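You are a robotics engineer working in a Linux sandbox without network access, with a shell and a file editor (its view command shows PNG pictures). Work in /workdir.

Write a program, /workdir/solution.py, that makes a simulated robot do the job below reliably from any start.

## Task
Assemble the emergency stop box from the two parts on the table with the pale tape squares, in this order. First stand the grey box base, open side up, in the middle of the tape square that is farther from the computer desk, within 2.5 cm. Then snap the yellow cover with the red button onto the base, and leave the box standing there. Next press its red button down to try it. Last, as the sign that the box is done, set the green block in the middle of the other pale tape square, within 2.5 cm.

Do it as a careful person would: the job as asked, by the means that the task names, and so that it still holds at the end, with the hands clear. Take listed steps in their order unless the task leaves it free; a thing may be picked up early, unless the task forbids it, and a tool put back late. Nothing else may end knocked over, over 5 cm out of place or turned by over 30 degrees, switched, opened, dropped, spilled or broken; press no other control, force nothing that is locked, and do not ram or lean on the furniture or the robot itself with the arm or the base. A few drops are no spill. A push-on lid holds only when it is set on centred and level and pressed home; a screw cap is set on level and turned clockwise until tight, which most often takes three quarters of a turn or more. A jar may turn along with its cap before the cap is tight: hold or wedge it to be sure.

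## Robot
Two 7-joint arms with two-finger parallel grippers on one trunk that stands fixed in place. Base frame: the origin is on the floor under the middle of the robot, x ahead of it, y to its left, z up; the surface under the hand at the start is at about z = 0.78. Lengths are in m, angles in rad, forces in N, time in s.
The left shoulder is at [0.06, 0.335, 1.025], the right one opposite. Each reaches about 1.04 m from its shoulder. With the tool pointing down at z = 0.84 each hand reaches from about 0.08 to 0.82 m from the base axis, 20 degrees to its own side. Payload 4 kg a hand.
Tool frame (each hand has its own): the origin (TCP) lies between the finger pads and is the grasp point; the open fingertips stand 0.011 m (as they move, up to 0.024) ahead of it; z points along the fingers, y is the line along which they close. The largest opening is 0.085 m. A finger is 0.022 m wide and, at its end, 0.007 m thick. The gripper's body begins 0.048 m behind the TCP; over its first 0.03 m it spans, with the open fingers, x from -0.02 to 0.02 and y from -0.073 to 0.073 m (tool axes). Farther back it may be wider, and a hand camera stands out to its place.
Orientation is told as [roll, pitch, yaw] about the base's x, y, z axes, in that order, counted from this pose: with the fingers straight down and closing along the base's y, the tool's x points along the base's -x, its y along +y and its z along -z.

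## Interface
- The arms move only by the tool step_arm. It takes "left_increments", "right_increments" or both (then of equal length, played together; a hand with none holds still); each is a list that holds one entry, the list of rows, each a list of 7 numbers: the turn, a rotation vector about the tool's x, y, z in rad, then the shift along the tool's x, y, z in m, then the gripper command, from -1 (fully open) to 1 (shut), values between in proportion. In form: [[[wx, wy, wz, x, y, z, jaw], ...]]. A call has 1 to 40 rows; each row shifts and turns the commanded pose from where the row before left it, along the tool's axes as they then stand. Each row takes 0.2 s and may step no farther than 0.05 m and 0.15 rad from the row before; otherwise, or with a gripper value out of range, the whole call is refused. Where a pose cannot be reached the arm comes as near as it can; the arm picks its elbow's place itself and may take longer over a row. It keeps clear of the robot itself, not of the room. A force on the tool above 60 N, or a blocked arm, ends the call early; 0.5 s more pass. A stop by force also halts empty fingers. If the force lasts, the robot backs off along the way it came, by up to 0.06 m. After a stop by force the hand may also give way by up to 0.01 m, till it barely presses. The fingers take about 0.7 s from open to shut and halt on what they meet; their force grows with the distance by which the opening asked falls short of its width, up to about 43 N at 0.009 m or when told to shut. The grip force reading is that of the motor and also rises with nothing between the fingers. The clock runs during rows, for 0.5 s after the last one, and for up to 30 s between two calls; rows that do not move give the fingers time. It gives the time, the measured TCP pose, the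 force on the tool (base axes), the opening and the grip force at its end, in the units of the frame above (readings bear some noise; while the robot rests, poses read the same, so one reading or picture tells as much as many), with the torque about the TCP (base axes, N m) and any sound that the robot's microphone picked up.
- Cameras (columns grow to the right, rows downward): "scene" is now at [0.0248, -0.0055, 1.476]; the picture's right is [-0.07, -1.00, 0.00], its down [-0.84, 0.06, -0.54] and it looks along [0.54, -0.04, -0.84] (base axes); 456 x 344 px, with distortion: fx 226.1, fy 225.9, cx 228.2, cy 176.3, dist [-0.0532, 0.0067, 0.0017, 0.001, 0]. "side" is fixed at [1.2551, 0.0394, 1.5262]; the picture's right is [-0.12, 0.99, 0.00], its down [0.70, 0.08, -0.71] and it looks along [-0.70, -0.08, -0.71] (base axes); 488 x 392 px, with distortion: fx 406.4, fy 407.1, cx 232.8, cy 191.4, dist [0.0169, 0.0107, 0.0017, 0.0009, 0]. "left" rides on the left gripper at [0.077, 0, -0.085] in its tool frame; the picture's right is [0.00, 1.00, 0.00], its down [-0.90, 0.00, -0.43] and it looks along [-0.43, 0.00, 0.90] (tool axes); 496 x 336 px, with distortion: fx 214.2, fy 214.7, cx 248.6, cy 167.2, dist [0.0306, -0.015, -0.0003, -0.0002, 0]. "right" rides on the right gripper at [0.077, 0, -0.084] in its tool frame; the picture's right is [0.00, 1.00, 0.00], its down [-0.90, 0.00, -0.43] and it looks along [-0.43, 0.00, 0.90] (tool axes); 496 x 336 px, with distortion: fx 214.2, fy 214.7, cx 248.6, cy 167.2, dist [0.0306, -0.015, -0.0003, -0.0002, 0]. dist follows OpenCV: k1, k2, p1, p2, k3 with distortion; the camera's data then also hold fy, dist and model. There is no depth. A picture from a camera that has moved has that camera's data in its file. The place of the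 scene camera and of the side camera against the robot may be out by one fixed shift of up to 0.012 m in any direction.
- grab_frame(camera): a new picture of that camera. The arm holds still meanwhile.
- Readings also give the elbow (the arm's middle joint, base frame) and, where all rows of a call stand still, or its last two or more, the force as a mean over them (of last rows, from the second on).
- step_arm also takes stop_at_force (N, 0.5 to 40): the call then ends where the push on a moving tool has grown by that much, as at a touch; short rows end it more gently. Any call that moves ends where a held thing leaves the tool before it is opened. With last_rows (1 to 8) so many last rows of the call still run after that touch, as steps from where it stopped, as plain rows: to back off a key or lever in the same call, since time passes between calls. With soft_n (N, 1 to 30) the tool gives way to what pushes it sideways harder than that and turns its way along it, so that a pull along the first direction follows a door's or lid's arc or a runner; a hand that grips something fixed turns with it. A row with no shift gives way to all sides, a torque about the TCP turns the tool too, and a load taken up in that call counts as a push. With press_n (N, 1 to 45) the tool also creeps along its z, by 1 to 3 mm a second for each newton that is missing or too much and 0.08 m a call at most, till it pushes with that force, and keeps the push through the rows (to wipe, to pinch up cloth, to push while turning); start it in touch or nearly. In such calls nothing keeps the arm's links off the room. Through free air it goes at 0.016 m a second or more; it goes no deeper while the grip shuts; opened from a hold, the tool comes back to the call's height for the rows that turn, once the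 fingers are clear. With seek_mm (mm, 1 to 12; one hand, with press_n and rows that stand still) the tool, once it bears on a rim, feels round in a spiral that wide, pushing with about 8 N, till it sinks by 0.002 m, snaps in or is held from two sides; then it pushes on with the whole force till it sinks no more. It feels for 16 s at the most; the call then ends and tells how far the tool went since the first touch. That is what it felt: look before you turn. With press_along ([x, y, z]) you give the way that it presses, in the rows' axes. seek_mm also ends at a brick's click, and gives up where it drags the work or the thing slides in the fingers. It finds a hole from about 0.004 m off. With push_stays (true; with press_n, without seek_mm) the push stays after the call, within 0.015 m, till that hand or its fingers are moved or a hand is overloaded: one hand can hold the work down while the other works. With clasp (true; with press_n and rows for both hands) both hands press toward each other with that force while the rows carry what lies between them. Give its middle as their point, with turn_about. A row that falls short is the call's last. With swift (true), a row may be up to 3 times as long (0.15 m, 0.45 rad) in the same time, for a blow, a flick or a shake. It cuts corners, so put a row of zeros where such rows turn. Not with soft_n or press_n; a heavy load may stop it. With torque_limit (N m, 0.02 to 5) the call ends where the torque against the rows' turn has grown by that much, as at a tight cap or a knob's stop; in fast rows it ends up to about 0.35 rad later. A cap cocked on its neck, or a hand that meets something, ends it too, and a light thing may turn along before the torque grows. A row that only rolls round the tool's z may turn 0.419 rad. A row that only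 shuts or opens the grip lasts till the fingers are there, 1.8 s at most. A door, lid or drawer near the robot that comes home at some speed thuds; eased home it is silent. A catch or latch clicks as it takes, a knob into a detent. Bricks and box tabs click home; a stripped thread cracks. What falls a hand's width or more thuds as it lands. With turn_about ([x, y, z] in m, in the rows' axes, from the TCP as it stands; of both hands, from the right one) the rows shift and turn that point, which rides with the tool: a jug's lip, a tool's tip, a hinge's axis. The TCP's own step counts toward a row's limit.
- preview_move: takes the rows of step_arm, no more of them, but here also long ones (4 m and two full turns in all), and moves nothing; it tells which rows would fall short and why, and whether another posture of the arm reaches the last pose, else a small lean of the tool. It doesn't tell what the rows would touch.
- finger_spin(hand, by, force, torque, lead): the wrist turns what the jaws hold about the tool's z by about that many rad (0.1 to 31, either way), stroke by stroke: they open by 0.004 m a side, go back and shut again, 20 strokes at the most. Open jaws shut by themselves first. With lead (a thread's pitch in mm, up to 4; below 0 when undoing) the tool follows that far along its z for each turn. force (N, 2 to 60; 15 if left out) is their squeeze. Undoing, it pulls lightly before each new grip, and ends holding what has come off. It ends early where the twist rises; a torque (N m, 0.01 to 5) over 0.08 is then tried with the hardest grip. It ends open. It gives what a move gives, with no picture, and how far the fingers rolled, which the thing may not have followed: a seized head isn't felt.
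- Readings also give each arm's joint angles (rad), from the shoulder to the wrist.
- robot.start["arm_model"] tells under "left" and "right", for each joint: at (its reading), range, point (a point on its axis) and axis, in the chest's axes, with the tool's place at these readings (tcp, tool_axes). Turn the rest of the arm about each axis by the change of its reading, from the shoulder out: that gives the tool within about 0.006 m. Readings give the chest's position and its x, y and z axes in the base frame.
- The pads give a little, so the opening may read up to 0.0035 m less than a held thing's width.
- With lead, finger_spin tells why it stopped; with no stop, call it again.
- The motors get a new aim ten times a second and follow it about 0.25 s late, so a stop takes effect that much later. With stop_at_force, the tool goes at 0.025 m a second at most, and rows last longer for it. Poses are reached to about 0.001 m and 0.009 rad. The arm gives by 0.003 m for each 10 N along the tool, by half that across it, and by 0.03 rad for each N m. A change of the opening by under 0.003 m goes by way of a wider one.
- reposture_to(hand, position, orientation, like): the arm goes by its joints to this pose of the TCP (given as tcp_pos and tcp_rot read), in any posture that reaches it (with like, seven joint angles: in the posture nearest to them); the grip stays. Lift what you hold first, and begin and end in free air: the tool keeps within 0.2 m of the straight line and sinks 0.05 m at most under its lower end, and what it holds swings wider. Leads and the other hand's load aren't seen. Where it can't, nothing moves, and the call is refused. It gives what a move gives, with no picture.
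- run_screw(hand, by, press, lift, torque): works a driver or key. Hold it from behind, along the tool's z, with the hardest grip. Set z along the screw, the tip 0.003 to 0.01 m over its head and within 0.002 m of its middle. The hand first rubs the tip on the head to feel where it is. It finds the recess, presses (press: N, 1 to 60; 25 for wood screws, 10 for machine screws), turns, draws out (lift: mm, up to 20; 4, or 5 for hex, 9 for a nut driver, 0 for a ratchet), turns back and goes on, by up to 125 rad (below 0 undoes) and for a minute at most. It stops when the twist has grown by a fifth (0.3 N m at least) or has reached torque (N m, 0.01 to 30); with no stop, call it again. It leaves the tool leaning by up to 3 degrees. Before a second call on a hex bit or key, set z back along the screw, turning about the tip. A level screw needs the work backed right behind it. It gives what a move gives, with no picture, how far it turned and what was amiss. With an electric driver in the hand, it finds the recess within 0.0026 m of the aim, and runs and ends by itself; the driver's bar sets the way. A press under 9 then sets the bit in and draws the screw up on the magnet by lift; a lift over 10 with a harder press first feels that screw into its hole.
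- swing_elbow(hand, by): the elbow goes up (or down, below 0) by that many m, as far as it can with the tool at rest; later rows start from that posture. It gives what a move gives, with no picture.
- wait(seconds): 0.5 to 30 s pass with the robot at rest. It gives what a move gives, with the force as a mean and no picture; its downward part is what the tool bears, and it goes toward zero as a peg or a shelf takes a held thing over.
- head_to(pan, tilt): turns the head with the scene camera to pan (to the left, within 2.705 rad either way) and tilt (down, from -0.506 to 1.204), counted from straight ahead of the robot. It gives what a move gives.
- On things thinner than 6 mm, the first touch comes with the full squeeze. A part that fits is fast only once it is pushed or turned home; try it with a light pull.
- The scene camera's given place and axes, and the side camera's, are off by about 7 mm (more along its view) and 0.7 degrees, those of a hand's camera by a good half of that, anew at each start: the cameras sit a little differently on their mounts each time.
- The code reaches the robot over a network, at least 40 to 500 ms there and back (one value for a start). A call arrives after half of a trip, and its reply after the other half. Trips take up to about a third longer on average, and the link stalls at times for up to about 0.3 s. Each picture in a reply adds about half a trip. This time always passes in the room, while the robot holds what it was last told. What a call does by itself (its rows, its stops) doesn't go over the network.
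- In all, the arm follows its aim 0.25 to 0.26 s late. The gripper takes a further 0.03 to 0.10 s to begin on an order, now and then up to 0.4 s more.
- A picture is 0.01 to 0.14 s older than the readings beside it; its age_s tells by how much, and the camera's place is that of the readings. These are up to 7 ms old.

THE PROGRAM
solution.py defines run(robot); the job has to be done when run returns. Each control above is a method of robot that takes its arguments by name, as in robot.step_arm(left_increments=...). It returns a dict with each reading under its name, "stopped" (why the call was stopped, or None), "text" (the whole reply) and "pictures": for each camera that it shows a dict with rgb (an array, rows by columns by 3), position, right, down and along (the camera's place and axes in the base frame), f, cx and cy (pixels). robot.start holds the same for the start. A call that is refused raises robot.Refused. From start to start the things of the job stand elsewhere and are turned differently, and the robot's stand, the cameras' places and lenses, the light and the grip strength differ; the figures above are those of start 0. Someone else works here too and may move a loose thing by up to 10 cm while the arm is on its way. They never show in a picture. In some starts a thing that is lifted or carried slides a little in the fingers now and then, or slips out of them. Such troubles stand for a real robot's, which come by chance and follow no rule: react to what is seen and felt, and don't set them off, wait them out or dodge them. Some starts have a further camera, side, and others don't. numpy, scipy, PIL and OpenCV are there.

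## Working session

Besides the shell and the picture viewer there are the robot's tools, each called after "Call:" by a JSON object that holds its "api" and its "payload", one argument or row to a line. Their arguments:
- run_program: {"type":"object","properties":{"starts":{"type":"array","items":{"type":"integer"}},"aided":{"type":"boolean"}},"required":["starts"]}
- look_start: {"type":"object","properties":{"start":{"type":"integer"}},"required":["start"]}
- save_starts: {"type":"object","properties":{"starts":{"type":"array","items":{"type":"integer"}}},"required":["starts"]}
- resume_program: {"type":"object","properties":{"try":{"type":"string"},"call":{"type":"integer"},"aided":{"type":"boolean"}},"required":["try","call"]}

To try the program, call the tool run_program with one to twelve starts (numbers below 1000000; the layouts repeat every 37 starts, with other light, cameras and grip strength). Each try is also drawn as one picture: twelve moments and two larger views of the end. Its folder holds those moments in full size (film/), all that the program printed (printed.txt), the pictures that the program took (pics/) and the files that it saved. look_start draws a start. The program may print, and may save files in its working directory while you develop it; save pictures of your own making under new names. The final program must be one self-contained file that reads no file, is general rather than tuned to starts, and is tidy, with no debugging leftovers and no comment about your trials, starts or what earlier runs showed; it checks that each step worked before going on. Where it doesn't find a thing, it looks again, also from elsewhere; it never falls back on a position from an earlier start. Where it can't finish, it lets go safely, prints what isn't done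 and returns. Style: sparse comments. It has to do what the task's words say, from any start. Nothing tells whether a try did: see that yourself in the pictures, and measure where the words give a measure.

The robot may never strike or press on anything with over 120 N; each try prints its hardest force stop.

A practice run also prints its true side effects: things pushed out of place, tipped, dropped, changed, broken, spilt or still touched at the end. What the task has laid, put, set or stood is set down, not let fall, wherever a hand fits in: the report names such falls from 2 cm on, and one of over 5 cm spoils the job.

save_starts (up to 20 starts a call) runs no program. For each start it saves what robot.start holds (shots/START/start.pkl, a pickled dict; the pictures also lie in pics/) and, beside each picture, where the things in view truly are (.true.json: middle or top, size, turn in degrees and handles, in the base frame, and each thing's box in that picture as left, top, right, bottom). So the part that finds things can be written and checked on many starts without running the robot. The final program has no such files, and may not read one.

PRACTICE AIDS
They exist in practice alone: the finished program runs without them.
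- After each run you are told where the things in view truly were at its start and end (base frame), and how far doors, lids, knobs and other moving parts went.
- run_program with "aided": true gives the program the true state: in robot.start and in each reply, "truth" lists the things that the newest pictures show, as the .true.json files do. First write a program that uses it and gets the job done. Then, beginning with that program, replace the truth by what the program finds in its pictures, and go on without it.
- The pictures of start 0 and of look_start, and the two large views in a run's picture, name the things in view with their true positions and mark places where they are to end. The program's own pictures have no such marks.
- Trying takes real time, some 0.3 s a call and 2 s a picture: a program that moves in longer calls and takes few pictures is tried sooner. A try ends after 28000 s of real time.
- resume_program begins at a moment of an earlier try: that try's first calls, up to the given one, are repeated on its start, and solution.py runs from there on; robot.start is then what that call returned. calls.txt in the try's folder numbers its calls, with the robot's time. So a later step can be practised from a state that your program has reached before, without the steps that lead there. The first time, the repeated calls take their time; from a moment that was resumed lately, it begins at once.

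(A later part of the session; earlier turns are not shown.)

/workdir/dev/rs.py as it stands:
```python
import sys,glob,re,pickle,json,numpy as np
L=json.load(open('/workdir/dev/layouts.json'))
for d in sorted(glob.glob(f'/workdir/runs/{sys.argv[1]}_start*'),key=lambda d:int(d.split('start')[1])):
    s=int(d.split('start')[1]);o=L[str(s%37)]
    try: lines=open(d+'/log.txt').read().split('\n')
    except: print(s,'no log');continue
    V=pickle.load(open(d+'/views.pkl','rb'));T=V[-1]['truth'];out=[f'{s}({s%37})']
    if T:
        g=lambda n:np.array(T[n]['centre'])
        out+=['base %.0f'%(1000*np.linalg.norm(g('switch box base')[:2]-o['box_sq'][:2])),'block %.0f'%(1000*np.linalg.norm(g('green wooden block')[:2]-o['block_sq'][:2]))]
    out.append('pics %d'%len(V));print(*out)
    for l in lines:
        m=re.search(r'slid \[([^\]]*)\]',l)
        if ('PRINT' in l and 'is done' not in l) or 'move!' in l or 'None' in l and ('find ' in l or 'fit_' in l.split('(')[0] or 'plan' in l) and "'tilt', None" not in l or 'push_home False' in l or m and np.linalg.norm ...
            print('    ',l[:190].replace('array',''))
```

Call:
{"api": "run_program", "payload": {
  "starts": [38,39,41,42,44,46,47,48,49,51,54,55],
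  "aided": true
}}

```text
start 38: the program ran to its end; ended at 311 s after 166 calls; force stops 0; side effects: none; picture: runs/013_start38/film.png
truly, at the start (base frame, m): switch box base middle [0.626, -0.081, 0.802], turned 74.0 degrees; near tape square top [0.731, -0.213, 0.78], turned 0.0 degrees; red stop button middle [0.57, -0.27, 0.845], slid to 0.0 (shut 0.0, open 0.004); green wooden block middle [0.884, 0.136, 0.797], turned -9.0 degrees; far tape square top [0.568, 0.095, 0.78], turned 0.0 degrees; switch box cover middle [0.57, -0.27, 0.803], turned 0.0 degrees; contact actuator middle [0.626, -0.081, 0.808], slid to -0.0 (shut 0.0, open 0.004)
truly, at the end (base frame, m): switch box base middle [0.731, -0.209, 0.802], turned -113.0 degrees; near tape square top [0.731, -0.213, 0.78], turned 0.0 degrees; red stop button middle [0.731, -0.209, 0.859], slid to 0.0044 (shut 0.0, open 0.004); green wooden block middle [0.569, 0.096, 0.797], turned -60.0 degrees; far tape square top [0.568, 0.095, 0.78], turned 0.0 degrees; orange wooden block middle [0.527, -0.606, 0.802], turned -7.0 degrees; white wooden block middle [0.591, -0.604, 0.802], turned 5.0 degrees; yellow wooden block middle [0.525, -0.676, 0.802], turned 4.0 degrees; block tray middle [0.605, -0.64, 0.793], turned 0.0 degrees; yellow wooden block middle [0.76, -0.515, 0.797], turned 22.0 degrees; switch box cover middle [0.731, -0.209, 0.822], turned 67.0 degrees
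truly, parts that move: red stop button slides from 0 (shut) to 4 (open) mm: 0 at the start, 0 to 4.5 on the way, 4.4 at the end; contact actuator slides from 0 (shut) to 4 (open) mm: -0 at the start, -0 to 3.5 on the way, 3.4 at the end; pendant enabling bar slides from 0 (shut) to 2 (open) mm: -0 at the start, -0 to -0 on the way, -0 at the end
 108.2 PRINT Trying again: stopped in row 10 (right hand): the held thing left the tool; the commanded pose is now the measured one
 141.6 PRINT Trying again: the base has left its square
 310.9 PRINT The job is done.

start 39: the program ran to its end; ended at 279 s after 135 calls; force stops 0; side effects: none; picture: runs/013_start39/film.png
truly, at the start (base frame, m): switch box base middle [0.606, 0.092, 0.802], turned 40.0 degrees; near tape square top [0.831, -0.113, 0.78], turned 0.0 degrees; red stop button middle [0.67, -0.17, 0.845], slid to 0.0 (shut 0.0, open 0.004); green wooden block middle [0.83, 0.214, 0.797], turned 140.0 degrees; far tape square top [0.668, 0.195, 0.78], turned 0.0 degrees; contact actuator middle [0.606, 0.092, 0.808], slid to -0.0 (shut 0.0, open 0.004); switch box cover middle [0.67, -0.17, 0.803], turned 0.0 degrees
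truly, at the end (base frame, m): switch box base middle [0.822, -0.106, 0.802], turned 76.0 degrees; near tape square top [0.831, -0.113, 0.78], turned 0.0 degrees; red stop button middle [0.822, -0.106, 0.859], slid to 0.0044 (shut 0.0, open 0.004); green wooden block middle [0.667, 0.2, 0.797], turned 135.0 degrees; far tape square top [0.668, 0.195, 0.78], turned 0.0 degrees; orange wooden block middle [0.627, -0.506, 0.802], turned -7.0 degrees; yellow wooden block middle [0.625, -0.576, 0.802], turned 4.0 degrees; white wooden block middle [0.691, -0.504, 0.802], turned 5.0 degrees; block tray middle [0.705, -0.54, 0.793], turned 0.0 degrees
truly, parts that move: red stop button slides from 0 (shut) to 4 (open) mm: 0 at the start, 0 to 4.5 on the way, 4.4 at the end; contact actuator slides from 0 (shut) to 4 (open) mm: -0 at the start, -0 to 3.5 on the way, 3.4 at the end
 103.6 PRINT Trying again: the fingers met something on their way to the base
 133.2 PRINT Trying again: the base is not held as it should be
 278.8 PRINT The job is done.

start 41: the program ran to its end; ended at 303 s after 176 calls; force stops 0; side effects: none; picture: runs/013_start41/film.png
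truly, at the start (base frame, m): switch box base middle [0.558, 0.293, 0.802], turned -97.0 degrees; near tape square top [0.781, -0.063, 0.78], turned 0.0 degrees; red stop button middle [0.62, -0.12, 0.845], slid to 0.0 (shut 0.0, open 0.004); green wooden block middle [0.753, 0.193, 0.797], turned 21.0 degrees; far tape square top [0.618, 0.245, 0.78], turned 0.0 degrees; contact actuator middle [0.558, 0.293, 0.808], slid to -0.0 (shut 0.0, open 0.004); switch box cover middle [0.62, -0.12, 0.803], turned 0.0 degrees; blue wooden block middle [0.879, 0.229, 0.937], turned -1.0 degrees; orange wooden block middle [0.577, -0.456, 0.802], turned -7.0 degrees; red wooden block middle [0.879, 0.229, 0.902], turned -6.0 degrees; red wooden block middle [0.878, 0.229, 0.867], turned -8.0 degrees
truly, at the end (base frame, m): switch box base middle [0.78, -0.06, 0.802], turned -90.0 degrees; near tape square top [0.781, -0.063, 0.78], turned 0.0 degrees; red stop button middle [0.78, -0.06, 0.859], slid to 0.0044 (shut 0.0, open 0.004); green wooden block middle [0.619, 0.246, 0.797], turned 30.0 degrees; far tape square top [0.618, 0.245, 0.78], turned 0.0 degrees; orange wooden block middle [0.577, -0.456, 0.802], turned -7.0 degrees; yellow wooden block middle [0.575, -0.526, 0.802], turned 4.0 degrees; white wooden block middle [0.641, -0.454, 0.802], turned 5.0 degrees; block tray middle [0.655, -0.49, 0.793], turned 0.0 degrees; blue wooden block middle [0.815, -0.535, 0.797], turned 40.0 degrees; yellow wooden block middle [0.81, -0.365, 0.797], turned 22.0 degrees
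truly, parts that move: red stop button slides from 0 (shut) to 4 (open) mm: 0 at the start, 0 to 4.5 on the way, 4.4 at the end; contact actuator slides from 0 (shut) to 4 (open) mm: -0 at the start, -0 to 3.5 on the way, 3.4 at the end; pendant enabling bar slides from 0 (shut) to 2 (open) mm: -0 at the start, -0 to -0 on the way, -0 at the end
 102.5 PRINT Trying again: stopped in row 21 (left hand): the held thing left the tool; the commanded pose is now the measured one
 187.9 PRINT Trying again: the cover has slid in the fingers
 303.1 PRINT The job is done.

start 42: the program ran to its end; ended at 248 s after 142 calls; force stops 0; side effects: none; picture: runs/013_start42/film.png
truly, at the start (base frame, m): switch box base middle [0.695, 0.053, 0.802], turned -162.0 degrees; near tape square top [0.831, -0.113, 0.78], turned 0.0 degrees; red stop button middle [0.67, -0.17, 0.845], slid to 0.0 (shut 0.0, open 0.004); green wooden block middle [0.875, 0.271, 0.797], turned -26.0 degrees; far tape square top [0.668, 0.195, 0.78], turned 0.0 degrees; switch box cover middle [0.67, -0.17, 0.803], turned 0.0 degrees; orange wooden block middle [0.627, -0.506, 0.802], turned -7.0 degrees; contact actuator middle [0.695, 0.053, 0.808], slid to -0.0 (shut 0.0, open 0.004); white wooden block middle [0.691, -0.504, 0.802], turned 5.0 degrees
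truly, at the end (base frame, m): switch box base middle [0.828, -0.11, 0.802], turned -105.0 degrees; near tape square top [0.831, -0.113, 0.78], turned 0.0 degrees; red stop button middle [0.828, -0.11, 0.859], slid to 0.0045 (shut 0.0, open 0.004); green wooden block middle [0.669, 0.196, 0.797], turned -45.0 degrees; far tape square top [0.668, 0.195, 0.78], turned 0.0 degrees; orange wooden block middle [0.627, -0.506, 0.802], turned -7.0 degrees; yellow wooden block middle [0.625, -0.576, 0.802], turned 4.0 degrees; white wooden block middle [0.691, -0.504, 0.802], turned 5.0 degrees; block tray middle [0.705, -0.54, 0.793], turned 0.0 degrees
truly, parts that move: red stop button slides from 0 (shut) to 4 (open) mm: 0 at the start, 0 to 4.5 on the way, 4.5 at the end; contact actuator slides from 0 (shut) to 4 (open) mm: -0 at the start, -0 to 3.5 on the way, 3.4 at the end
  95.8 PRINT Trying again: the fingers met something on their way to the base
 248.4 PRINT The job is done.

start 44: the program ran to its end; ended at 228 s after 132 calls; force stops 0; side effects: none; picture: runs/013_start44/film.png
truly, at the start (base frame, m): switch box base middle [0.617, 0.162, 0.802], turned -122.0 degrees; near tape square top [0.781, -0.063, 0.78], turned 0.0 degrees; red stop button middle [0.62, -0.12, 0.845], slid to 0.0 (shut 0.0, open 0.004); green wooden block middle [0.876, 0.338, 0.797], turned 26.0 degrees; far tape square top [0.618, 0.245, 0.78], turned 0.0 degrees; switch box cover middle [0.62, -0.12, 0.803], turned 0.0 degrees; contact actuator middle [0.617, 0.162, 0.808], slid to -0.0 (shut 0.0, open 0.004)
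truly, at the end (base frame, m): switch box base middle [0.779, -0.06, 0.802], turned -135.0 degrees; near tape square top [0.781, -0.063, 0.78], turned 0.0 degrees; red stop button middle [0.779, -0.06, 0.859], slid to 0.0045 (shut 0.0, open 0.004); green wooden block middle [0.617, 0.247, 0.797], turned 30.0 degrees; far tape square top [0.618, 0.245, 0.78], turned 0.0 degrees; orange wooden block middle [0.577, -0.456, 0.802], turned -7.0 degrees; yellow wooden block middle [0.575, -0.526, 0.802], turned 4.0 degrees; white wooden block middle [0.641, -0.454, 0.802], turned 5.0 degrees; block tray middle [0.655, -0.49, 0.793], turned 0.0 degrees; blue wooden block middle [0.815, -0.535, 0.797], turned 40.0 degrees; yellow wooden block middle [0.81, -0.365, 0.797], turned 22.0 degrees
truly, parts that move: red stop button slides from 0 (shut) to 4 (open) mm: 0 at the start, 0 to 4.5 on the way, 4.5 at the end; contact actuator slides from 0 (shut) to 4 (open) mm: -0 at the start, -0 to -0 on the way, -0 at the end; pendant enabling bar slides from 0 (shut) to 2 (open) mm: -0 at the start, -0 to -0 on the way, -0 at the end
 228.4 PRINT The job is done.

start 46: the program ran to its end; ended at 289 s after 140 calls; force stops 0; side effects: none; picture: runs/013_start46/film.png
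truly, at the start (base frame, m): switch box base middle [0.875, -0.115, 0.802], turned -47.0 degrees; near tape square top [0.781, -0.063, 0.78], turned 0.0 degrees; red stop button middle [0.62, -0.12, 0.845], slid to 0.0 (shut 0.0, open 0.004); green wooden block middle [0.725, 0.189, 0.797], turned 164.0 degrees; far tape square top [0.618, 0.245, 0.78], turned 0.0 degrees; switch box cover middle [0.62, -0.12, 0.803], turned 0.0 degrees
truly, at the end (base frame, m): switch box base middle [0.777, -0.058, 0.802], turned -31.0 degrees; near tape square top [0.781, -0.063, 0.78], turned 0.0 degrees; red stop button middle [0.777, -0.058, 0.859], slid to 0.0044 (shut 0.0, open 0.004); green wooden block middle [0.62, 0.246, 0.797], turned -150.0 degrees; far tape square top [0.618, 0.245, 0.78], turned 0.0 degrees; orange wooden block middle [0.577, -0.456, 0.802], turned -7.0 degrees; yellow wooden block middle [0.575, -0.526, 0.802], turned 4.0 degrees; white wooden block middle [0.641, -0.454, 0.802], turned 5.0 degrees; block tray middle [0.655, -0.49, 0.793], turned 0.0 degrees; blue wooden block middle [0.815, -0.535, 0.797], turned 40.0 degrees; yellow wooden block middle [0.81, -0.365, 0.797], turned 22.0 degrees
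truly, parts that move: red stop button slides from 0 (shut) to 4 (open) mm: 0 at the start, 0 to 4.5 on the way, 4.4 at the end; contact actuator slides from 0 (shut) to 4 (open) mm: -0 at the start, -0 to 3.5 on the way, 3.4 at the end; pendant enabling bar slides from 0 (shut) to 2 (open) mm: -0 at the start, -0 to -0 on the way, -0 at the end; pendant store key slides from 0 (shut) to 2 (open) mm: -0 at the start, -0 to -0 on the way, -0 at the end
 113.1 PRINT Trying again: the base is not between the fingers
 288.8 PRINT The job is done.

start 47: the program ran to its end; ended at 262 s after 141 calls; force stops 0; side effects: none; picture: runs/013_start47/film.png
truly, at the start (base frame, m): switch box base middle [0.727, 0.186, 0.802], turned 107.0 degrees; near tape square top [0.831, -0.063, 0.78], turned 0.0 degrees; red stop button middle [0.67, -0.12, 0.845], slid to 0.0 (shut 0.0, open 0.004); green wooden block middle [0.706, 0.335, 0.797], turned -75.0 degrees; far tape square top [0.668, 0.245, 0.78], turned 0.0 degrees; switch box cover middle [0.67, -0.12, 0.803], turned 0.0 degrees; contact actuator middle [0.727, 0.186, 0.808], slid to -0.0 (shut 0.0, open 0.004)
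truly, at the end (base frame, m): switch box base middle [0.83, -0.059, 0.802], turned 106.0 degrees; near tape square top [0.831, -0.063, 0.78], turned 0.0 degrees; red stop button middle [0.83, -0.059, 0.859], slid to 0.0044 (shut 0.0, open 0.004); green wooden block middle [0.668, 0.245, 0.797], turned -60.0 degrees; far tape square top [0.668, 0.245, 0.78], turned 0.0 degrees; orange wooden block middle [0.627, -0.456, 0.802], turned -7.0 degrees; yellow wooden block middle [0.625, -0.526, 0.802], turned 4.0 degrees; white wooden block middle [0.691, -0.454, 0.802], turned 5.0 degrees; block tray middle [0.705, -0.49, 0.793], turned 0.0 degrees
truly, parts that move: red stop button slides from 0 (shut) to 4 (open) mm: 0 at the start, 0 to 4.5 on the way, 4.4 at the end; contact actuator slides from 0 (shut) to 4 (open) mm: -0 at the start, -0 to 3.5 on the way, 3.4 at the end; pendant enabling bar slides from 0 (shut) to 2 (open) mm: -0 at the start, -0 to -0 on the way, -0 at the end
  96.0 PRINT Trying again: the fingers met something on their way to the base
 261.6 PRINT The job is done.

start 48: the program ran to its end; ended at 352 s after 226 calls; force stops 0; side effects: none; picture: runs/013_start48/film.png
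truly, at the start (base frame, m): switch box base middle [0.819, 0.254, 0.802], turned -81.0 degrees; near tape square top [0.831, -0.063, 0.78], turned 0.0 degrees; red stop button middle [0.67, -0.12, 0.845], slid to 0.0 (shut 0.0, open 0.004); green wooden block middle [0.592, 0.173, 0.797], turned 17.0 degrees; far tape square top [0.668, 0.245, 0.78], turned 0.0 degrees; switch box cover middle [0.67, -0.12, 0.803], turned 0.0 degrees
truly, at the end (base frame, m): switch box base middle [0.826, 0.065, 0.802], turned -91.0 degrees; near tape square top [0.831, -0.063, 0.78], turned 0.0 degrees; red stop button middle [0.67, -0.12, 0.845], slid to 0.0 (shut 0.0, open 0.004); green wooden block middle [0.592, 0.173, 0.797], turned 17.0 degrees; far tape square top [0.668, 0.245, 0.78], turned 0.0 degrees; orange wooden block middle [0.627, -0.456, 0.802], turned -7.0 degrees; yellow wooden block middle [0.625, -0.526, 0.802], turned 4.0 degrees; white wooden block middle [0.691, -0.454, 0.802], turned 5.0 degrees; block tray middle [0.705, -0.49, 0.793], turned 0.0 degrees
truly, parts that move: red stop button slides from 0 (shut) to 4 (open) mm: 0 at the start, 0 to 0 on the way, 0 at the end; contact actuator slides from 0 (shut) to 4 (open) mm: -0 at the start, -0 to -0 on the way, -0 at the end
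  59.3 PRINT Trying again: the left arm needed another posture
 119.7 PRINT Trying again: the left hand falls short of its way
 145.6 PRINT Trying again: the left hand falls short of its way
 168.9 PRINT Trying again: the left hand falls short of its way
 195.8 PRINT Trying again: the left hand falls short of its way
 220.8 PRINT Trying again: the left hand falls short of its way
 245.2 PRINT Trying again: the left hand falls short of its way
 268.4 PRINT Trying again: the left hand falls short of its way
 292.9 PRINT Trying again: the left hand falls short of its way
 315.5 PRINT Trying again: the left hand falls short of its way
 339.3 PRINT Trying again: the left hand falls short of its way
 352.2 PRINT Not done: stand the base in its square; snap the cover onto the base; press the red button; leave the box in its square; set the green bl

start 49: the program ran to its end; ended at 221 s after 129 calls; force stops 0; side effects: none; picture: runs/013_start49/film.png
truly, at the start (base frame, m): switch box base middle [0.597, 0.052, 0.802], turned 14.0 degrees; near tape square top [0.831, -0.113, 0.78], turned 0.0 degrees; red stop button middle [0.67, -0.17, 0.845], slid to 0.0 (shut 0.0, open 0.004); green wooden block middle [0.853, 0.19, 0.797], turned -82.0 degrees; far tape square top [0.668, 0.195, 0.78], turned 0.0 degrees; switch box cover middle [0.67, -0.17, 0.803], turned 0.0 degrees; contact actuator middle [0.597, 0.052, 0.808], slid to -0.0 (shut 0.0, open 0.004); orange wooden block middle [0.627, -0.506, 0.802], turned -7.0 degrees; white wooden block middle [0.691, -0.504, 0.802], turned 5.0 degrees; yellow wooden block middle [0.625, -0.576, 0.802], turned 4.0 degrees
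truly, at the end (base frame, m): switch box base middle [0.822, -0.099, 0.802], turned -57.0 degrees; near tape square top [0.831, -0.113, 0.78], turned 0.0 degrees; red stop button middle [0.822, -0.099, 0.859], slid to 0.0044 (shut 0.0, open 0.004); green wooden block middle [0.668, 0.194, 0.797], turned -135.0 degrees; far tape square top [0.668, 0.195, 0.78], turned 0.0 degrees; orange wooden block middle [0.627, -0.506, 0.802], turned -7.0 degrees; yellow wooden block middle [0.625, -0.576, 0.802], turned 4.0 degrees; white wooden block middle [0.691, -0.504, 0.802], turned 5.0 degrees; block tray middle [0.705, -0.54, 0.793], turned 0.0 degrees
truly, parts that move: red stop button slides from 0 (shut) to 4 (open) mm: 0 at the start, 0 to 4.5 on the way, 4.4 at the end; contact actuator slides from 0 (shut) to 4 (open) mm: -0 at the start, -0 to 3.5 on the way, 3.4 at the end; pendant enabling bar slides from 0 (shut) to 2 (open) mm: -0 at the start, -0 to -0 on the way, -0 at the end
 105.6 PRINT Trying again: the base is not held as it should be
 220.8 PRINT The job is done.

start 51: the program ran to its end; ended at 250 s after 159 calls; force stops 0; side effects: none; picture: runs/013_start51/film.png
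truly, at the start (base frame, m): switch box base middle [0.628, 0.039, 0.802], turned 160.0 degrees; near tape square top [0.881, -0.113, 0.78], turned 0.0 degrees; red stop button middle [0.72, -0.17, 0.845], slid to 0.0 (shut 0.0, open 0.004); green wooden block middle [0.903, 0.185, 0.797], turned -53.0 degrees; far tape square top [0.718, 0.195, 0.78], turned 0.0 degrees; contact actuator middle [0.628, 0.039, 0.808], slid to -0.0 (shut 0.0, open 0.004); switch box cover middle [0.72, -0.17, 0.803], turned 0.0 degrees
truly, at the end (base frame, m): switch box base middle [0.879, -0.112, 0.802], turned 105.0 degrees; near tape square top [0.881, -0.113, 0.78], turned 0.0 degrees; red stop button middle [0.879, -0.112, 0.859], slid to 0.0044 (shut 0.0, open 0.004); green wooden block middle [0.719, 0.199, 0.797], turned -45.0 degrees; far tape square top [0.718, 0.195, 0.78], turned 0.0 degrees; orange wooden block middle [0.677, -0.506, 0.802], turned -7.0 degrees; yellow wooden block middle [0.675, -0.576, 0.802], turned 4.0 degrees; white wooden block middle [0.741, -0.504, 0.802], turned 5.0 degrees; block tray middle [0.755, -0.54, 0.793], turned 0.0 degrees
truly, parts that move: red stop button slides from 0 (shut) to 4 (open) mm: 0 at the start, 0 to 4.5 on the way, 4.4 at the end; contact actuator slides from 0 (shut) to 4 (open) mm: -0 at the start, -0 to 3.5 on the way, 3.4 at the end; pendant enabling bar slides from 0 (shut) to 2 (open) mm: -0 at the start, -0 to -0 on the way, -0 at the end
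  86.8 PRINT Trying again: the fingers met something on their way to the base
 142.4 PRINT Trying again: the cover has slid in the fingers
 249.5 PRINT The job is done.

start 54: the program ran to its end; ended at 237 s after 133 calls; force stops 0; side effects: none; picture: runs/013_start54/film.png
truly, at the start (base frame, m): switch box base middle [0.849, 0.1, 0.802], turned -71.0 degrees; near tape square top [0.781, -0.163, 0.78], turned 0.0 degrees; red stop button middle [0.62, -0.22, 0.845], slid to 0.0 (shut 0.0, open 0.004); green wooden block middle [0.758, 0.006, 0.797], turned -43.0 degrees; far tape square top [0.618, 0.145, 0.78], turned 0.0 degrees; switch box cover middle [0.62, -0.22, 0.803], turned 0.0 degrees
truly, at the end (base frame, m): switch box base middle [0.779, -0.16, 0.802], turned -112.0 degrees; near tape square top [0.781, -0.163, 0.78], turned 0.0 degrees; red stop button middle [0.779, -0.16, 0.859], slid to 0.0044 (shut 0.0, open 0.004); green wooden block middle [0.62, 0.147, 0.797], turned 15.0 degrees; far tape square top [0.618, 0.145, 0.78], turned 0.0 degrees; orange wooden block middle [0.577, -0.556, 0.802], turned -7.0 degrees; white wooden block middle [0.641, -0.554, 0.802], turned 5.0 degrees; yellow wooden block middle [0.575, -0.626, 0.802], turned 4.0 degrees; block tray middle [0.655, -0.59, 0.793], turned 0.0 degrees; yellow wooden block middle [0.81, -0.465, 0.797], turned 22.0 degrees
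truly, parts that move: red stop button slides from 0 (shut) to 4 (open) mm: 0 at the start, 0 to 4.5 on the way, 4.4 at the end; contact actuator slides from 0 (shut) to 4 (open) mm: -0 at the start, -0 to 3.5 on the way, 3.4 at the end; pendant enabling bar slides from 0 (shut) to 2 (open) mm: -0 at the start, -0 to -0 on the way, -0 at the end; pendant store key slides from 0 (shut) to 2 (open) mm: -0 at the start, -0 to -0 on the way, -0 at the end; pendant speed key slides from 0 (shut) to 2 (open) mm: -0 at the start, -0 to -0 on the way, -0 at the end; pendant run key slides from 0 (shut) to 2 (open) mm: -0 at the start, -0 to -0 on the way, -0 at the end; pendant home key slides from 0 (shut) to 2 (open) mm: -0 at the start, -0 to -0 on the way, -0 at the end
 236.8 PRINT The job is done.

start 55: the program ran to its end; ended at 237 s after 135 calls; force stops 0; side effects: none; picture: runs/013_start55/film.png
truly, at the start (base frame, m): switch box base middle [0.8, 0.181, 0.802], turned 106.0 degrees; near tape square top [0.831, -0.163, 0.78], turned 0.0 degrees; red stop button middle [0.67, -0.22, 0.845], slid to 0.0 (shut 0.0, open 0.004); green wooden block middle [0.592, 0.199, 0.797], turned 64.0 degrees; far tape square top [0.668, 0.145, 0.78], turned 0.0 degrees; switch box cover middle [0.67, -0.22, 0.803], turned 0.0 degrees
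truly, at the end (base frame, m): switch box base middle [0.828, -0.159, 0.802], turned 75.0 degrees; near tape square top [0.831, -0.163, 0.78], turned 0.0 degrees; red stop button middle [0.828, -0.159, 0.859], slid to 0.0045 (shut 0.0, open 0.004); green wooden block middle [0.668, 0.147, 0.797], turned 0.0 degrees; far tape square top [0.668, 0.145, 0.78], turned 0.0 degrees; orange wooden block middle [0.627, -0.556, 0.802], turned -7.0 degrees; yellow wooden block middle [0.625, -0.626, 0.802], turned 4.0 degrees; white wooden block middle [0.691, -0.554, 0.802], turned 5.0 degrees; block tray middle [0.705, -0.59, 0.793], turned 0.0 degrees
truly, parts that move: red stop button slides from 0 (shut) to 4 (open) mm: 0 at the start, 0 to 4.5 on the way, 4.5 at the end; contact actuator slides from 0 (shut) to 4 (open) mm: -0 at the start, -0 to 3.5 on the way, 3.4 at the end; pendant enabling bar slides from 0 (shut) to 2 (open) mm: -0 at the start, -0 to -0 on the way, -0 at the end
  22.6 PRINT Trying again: the left arm needed another posture
 236.7 PRINT The job is done.
```

```bash
cd /workdir; python dev/rs.py 013; echo; grep -v -E "set_jaw|find |fit_st" runs/013_start48/log.txt | cut -c1-220 | sed -n 1,48p; grep -v -E "set_jaw|find |fit_st" runs/013_start55/log.txt | cut -c1-220 | sed -n 3,10p
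```

```text
38(1) base 4 block 1 pics 33
      108.2    move! right [ 0.721 -0.205  0.823 -0.394  0.497] 0.0063 stopped in row 10 (right hand): the held thing left the tool; the commanded pose is now the measured one
      108.2 PRINT Trying again: stopped in row 10 (right hand): the held thing left the tool; the commanded pose is now the measured one
      109.5 fit_held base #12 None
      141.6 PRINT Trying again: the base has left its square
39(2) base 11 block 5 pics 28
      103.6 PRINT Trying again: the fingers met something on their way to the base
      133.2 fit_held base #14 slid [-17.9   0.4   8.3] [ 0.008 -0.007 -0.011] (([-0.3, -0.7, -0.5]), 'tilt', 0, [0.82, -0.107, 0.802]) 0.67
      133.2 PRINT Trying again: the base is not held as it should be
      135.6 fit_held base #15 slid [-17.9   0.4   8.3] [ 0.008 -0.007 -0.011] (([-0.3, -0.6, -0.4]), 'tilt', 0, [0.82, -0.107, 0.802]) 0.68
41(4) base 3 block 1 pics 34
      102.5    move! left [ 0.726  0.006  0.823 -0.027  0.703] 0.0171 stopped in row 21 (left hand): the held thing left the tool; the commanded pose is now the measured one
      102.5 PRINT Trying again: stopped in row 21 (left hand): the held thing left the tool; the commanded pose is now the measured one
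      103.6 fit_held base #12 None
      187.9 fit_held cover #20 slid [ 3.5 -0.  25.5] [ 0.     0.013 -0.   ] (([0.8, 4.1, 6.1]), 'tilt', 0, [0.754, 0.05, 0.803]) 0.67
      187.9 PRINT Trying again: the cover has slid in the fingers
42(5) base 4 block 1 pics 28
       95.8 PRINT Trying again: the fingers met something on their way to the base
44(7) base 4 block 2 pics 27
46(9) base 6 block 2 pics 29
      113.1 PRINT Trying again: the base is not between the fingers
47(10) base 4 block 0 pics 29
       96.0 PRINT Trying again: the fingers met something on their way to the base
48(11) base 129 block 105 pics 40
       59.3 PRINT Trying again: the left arm needed another posture
      119.7 PRINT Trying again: the left hand falls short of its way
      145.6 PRINT Trying again: the left hand falls short of its way
      168.9 PRINT Trying again: the left hand falls short of its way
      195.8 PRINT Trying again: the left hand falls short of its way
      220.8 PRINT Trying again: the left hand falls short of its way
      245.2 PRINT Trying again: the left hand falls short of its way
      268.4 PRINT Trying again: the left hand falls short of its way
      292.9 PRINT Trying again: the left hand falls short of its way
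      315.5 PRINT Trying again: the left hand falls short of its way
      339.3 PRINT Trying again: the left hand falls short of its way
      352.2 PRINT Not done: stand the base in its square; snap the cover onto the base; press the red button; leave the box in its square; set the green block in its square
49(12) base 17 block 1 pics 26
      105.6 fit_held base #12 slid [-20.  -0.  25.] [0. 0. 0.] (([  5.5, -11. ,  -3.1]), 'tilt', 0, [0.821, -0.101, 0.802]) 0.57
      105.6 PRINT Trying again: the base is not held as it should be
      107.7 fit_held base #13 slid [-20.  -0.  27.] [0. 0. 0.] (([  6.4, -11.6,  -3.1]), 'tilt', 0, [0.821, -0.1, 0.802]) 0.59
51(14) base 2 block 4 pics 33
       86.8 PRINT Trying again: the fingers met something on their way to the base
      142.4 fit_held cover #18 slid [ 4.7  0.  22.8] [-0.001  0.004  0.002] (([ 0.2, -0.2, -0.3]), 'tilt', 0, [0.883, -0.231, 0.803]) 0.8
      142.4 PRINT Trying again: the cover has slid in the fingers
54(17) base 4 block 3 pics 26
55(18) base 5 block 2 pics 26
       22.6 PRINT Trying again: the left arm needed another posture

   2.8 find_screens (np.float64(176.22680412371133), array([1.177, 0.883, 1.03 ])) (np.float64(244.7142857142857), array([0.716, 0.871, 1.03 ]))
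   6.1 find_screens
   7.9 route left 1 [0.58 0.2  1.08 0.   0.42]
  15.3 route left 1 [0.68 0.17 1.08 0.   0.75]
  18.1 route left 1 [0.48 0.46 1.08 0.   0.  ]
  20.7 park left [2.162, -0.426, 2.154, 1.407, 0.353, 1.487, 0.009]
  20.7 route right 1 [ 0.58 -0.2   1.08 -0.    0.42]
  28.2 route right 1 [ 0.68 -0.17  1.08 -0.    0.75]
  31.1 route right 1 [ 0.48 -0.46  1.08  0.    0.  ]
  33.9 park right [-0.087, 0.3, 0.305, 1.389, -0.094, 1.464, 0.387]
  33.9 find_squares [ 0.831 -0.064 -0.045] [0.67  0.246 0.   ]
  33.9 park right [-0.087, 0.3, 0.305, 1.389, -0.094, 1.464, 0.387]
  33.9 route left 1 [ 0.65  -0.1    0.932 -0.8    0.45 ]
  47.7    move left None False [ 0.628 -0.023  0.954 -0.694  0.386] err [-0.022  0.077  0.023  0.106 -0.064] F [0.3, 0.7, -0.4] q [3.06, -1.147, 1.581, 1.302, 1.354, 1.337, -0.559] None
  48.5    move left None False [ 0.628 -0.022  0.964 -0.684  0.393] err [-0.     0.001 -0.116  0.011  0.007] F [-0.5, 0.2, 0.3] q [3.06, -1.129, 1.58, 1.299, 1.347, 1.344, -0.565] None
  59.3 reposture left [0.695, 0.744, 0.293, 0.763, -0.337, 1.225, 0.328]
  59.3 PRINT Trying again: the left arm needed another posture
  59.3 park right [-0.084, 0.3, 0.305, 1.391, -0.091, 1.464, 0.386]
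  59.3 route left 1 [ 0.65  -0.1    0.932 -0.8    0.45 ]
  62.1 park right [-0.084, 0.3, 0.305, 1.391, -0.091, 1.464, 0.386]
  62.1 route left 1 [ 0.64  -0.117  1.002 -0.2    0.45 ]
  66.0 park right [-0.084, 0.3, 0.305, 1.391, -0.091, 1.464, 0.386]
  66.0 route left 1 [ 0.628 -0.142  0.925  0.4    0.6  ]
  69.7 fit_mount [-2.606  1.984  5.715] 0.09
  69.7 route left 1 [0.48 0.46 1.08 0.   0.  ]
  81.2 reposture left [2.124, -0.454, 2.073, 1.403, 0.396, 1.513, -0.024]
  81.2 park left [2.124, -0.454, 2.073, 1.403, 0.396, 1.513, -0.024]
  81.2 route right 1 [ 0.643 -0.101  0.931 -0.6    0.45 ]
  85.1 park left [2.122, -0.454, 2.072, 1.403, 0.394, 1.513, -0.024]
  85.1 route right 1 [ 0.637 -0.119  1.001 -0.     0.45 ]
  89.0 park left [2.122, -0.454, 2.072, 1.403, 0.394, 1.513, -0.024]
  89.0 route right 1 [ 0.642 -0.138  0.931  0.6    0.45 ]
  92.8 fit_mount [-3.734  2.143  2.165] 0.07
  92.8 find_squares [0.67  0.246 0.   ] [ 0.829 -0.061 -0.03 ]
  92.8 plan base left [0.815 0.25  0.803 0.175 0.7  ] [ 0.819 -0.06   0.803 -0.131  0.7  ] 0.5999999999999999
  92.8 route right 1 [ 0.48 -0.46  1.08  0.    0.  ]
 100.5 park right [-0.253, 0.304, 0.061, 1.389, -0.016, 1.447, 0.318]
 100.5 route left 1 [0.766 0.242 0.915 0.175 0.7  ]
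 111.5    move left 3 False [0.81  0.252 0.808 0.159 0.696] err [ 0.001  0.     0.005  0.003 -0.004] F [-0.3, 0.2, 0.0] q [2.909, -1.096, 2.384, 1.424, 1.738, 0.702, -1.534] None
 113.6 preclose base #11 0.92
 116.8 route left 2 [ 0.819 -0.06   0.821 -0.131  0.7  ] [[ 0.819 -0.06   0.822 -0.131  0.7  ]
 [ 0.819 -0.06   0.821 -0.131  0.7  ]]
 119.7    move left None False [ 0.816  0.067  0.821 -0.017  0.701] err [-0.002  0.127 -0.001  0.114  0.001] F [0.3, 0.3, -1.3] q [3.06, -1.517, 1.602, 1.201, 2.155, 1.267, -1.203] None
 119.7 PRINT Trying again: the left hand falls short of its way
 120.7 fit_held base #12 slid [-0.4 -0.4  1.2] [-0.004 -0.012  0.006] (array([-0.6,  1. , -0.5]), 'tilt', 0, [0.827, 0.066, 0.82]) 0.83
 123.7    move left 2.5 True [ 0.814  0.065  0.804 -0.021  0.702] err [-0.002 -0.002  0.013 -0.001  0.001] F [-1.0, 0.4, 1.5] q [3.054, -1.539, 1.618, 1.215, 2.178, 1.246, -1.229] None
 124.7 lower 0.0013
 127.7 plan base left [ 0.814  0.066  0.803 -0.019  0.7  ] [ 0.819 -0.06   0.803 -0.131  0.7  ] 0.5999999999999999
   8.6 route left 1 [0.58 0.2  1.08 0.   0.42]
  12.9    move left None False [ 0.408  0.437  1.115 -1.976  0.156] err [-0.172  0.237  0.035 -1.976 -0.264] F [-0.7, 0.5, -0.3] q [0.503, 0.764, 1.918, 1.45, -0.742, 2.053, -3.063] None
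  22.6 reposture left [0.62, 0.265, 0.407, 1.543, -0.007, 0.946, -0.239]
  22.6 PRINT Trying again: the left arm needed another posture
  22.6 route left 1 [0.58 0.2  1.08 0.   0.42]
  24.5 route left 1 [0.68 0.17 1.08 0.   0.75]
  27.4 route left 1 [0.48 0.46 1.08 0.   0.  ]
  30.1 park left [-0.003, 0.312, 0.435, 1.396, -0.136, 1.459, 0.431]
```

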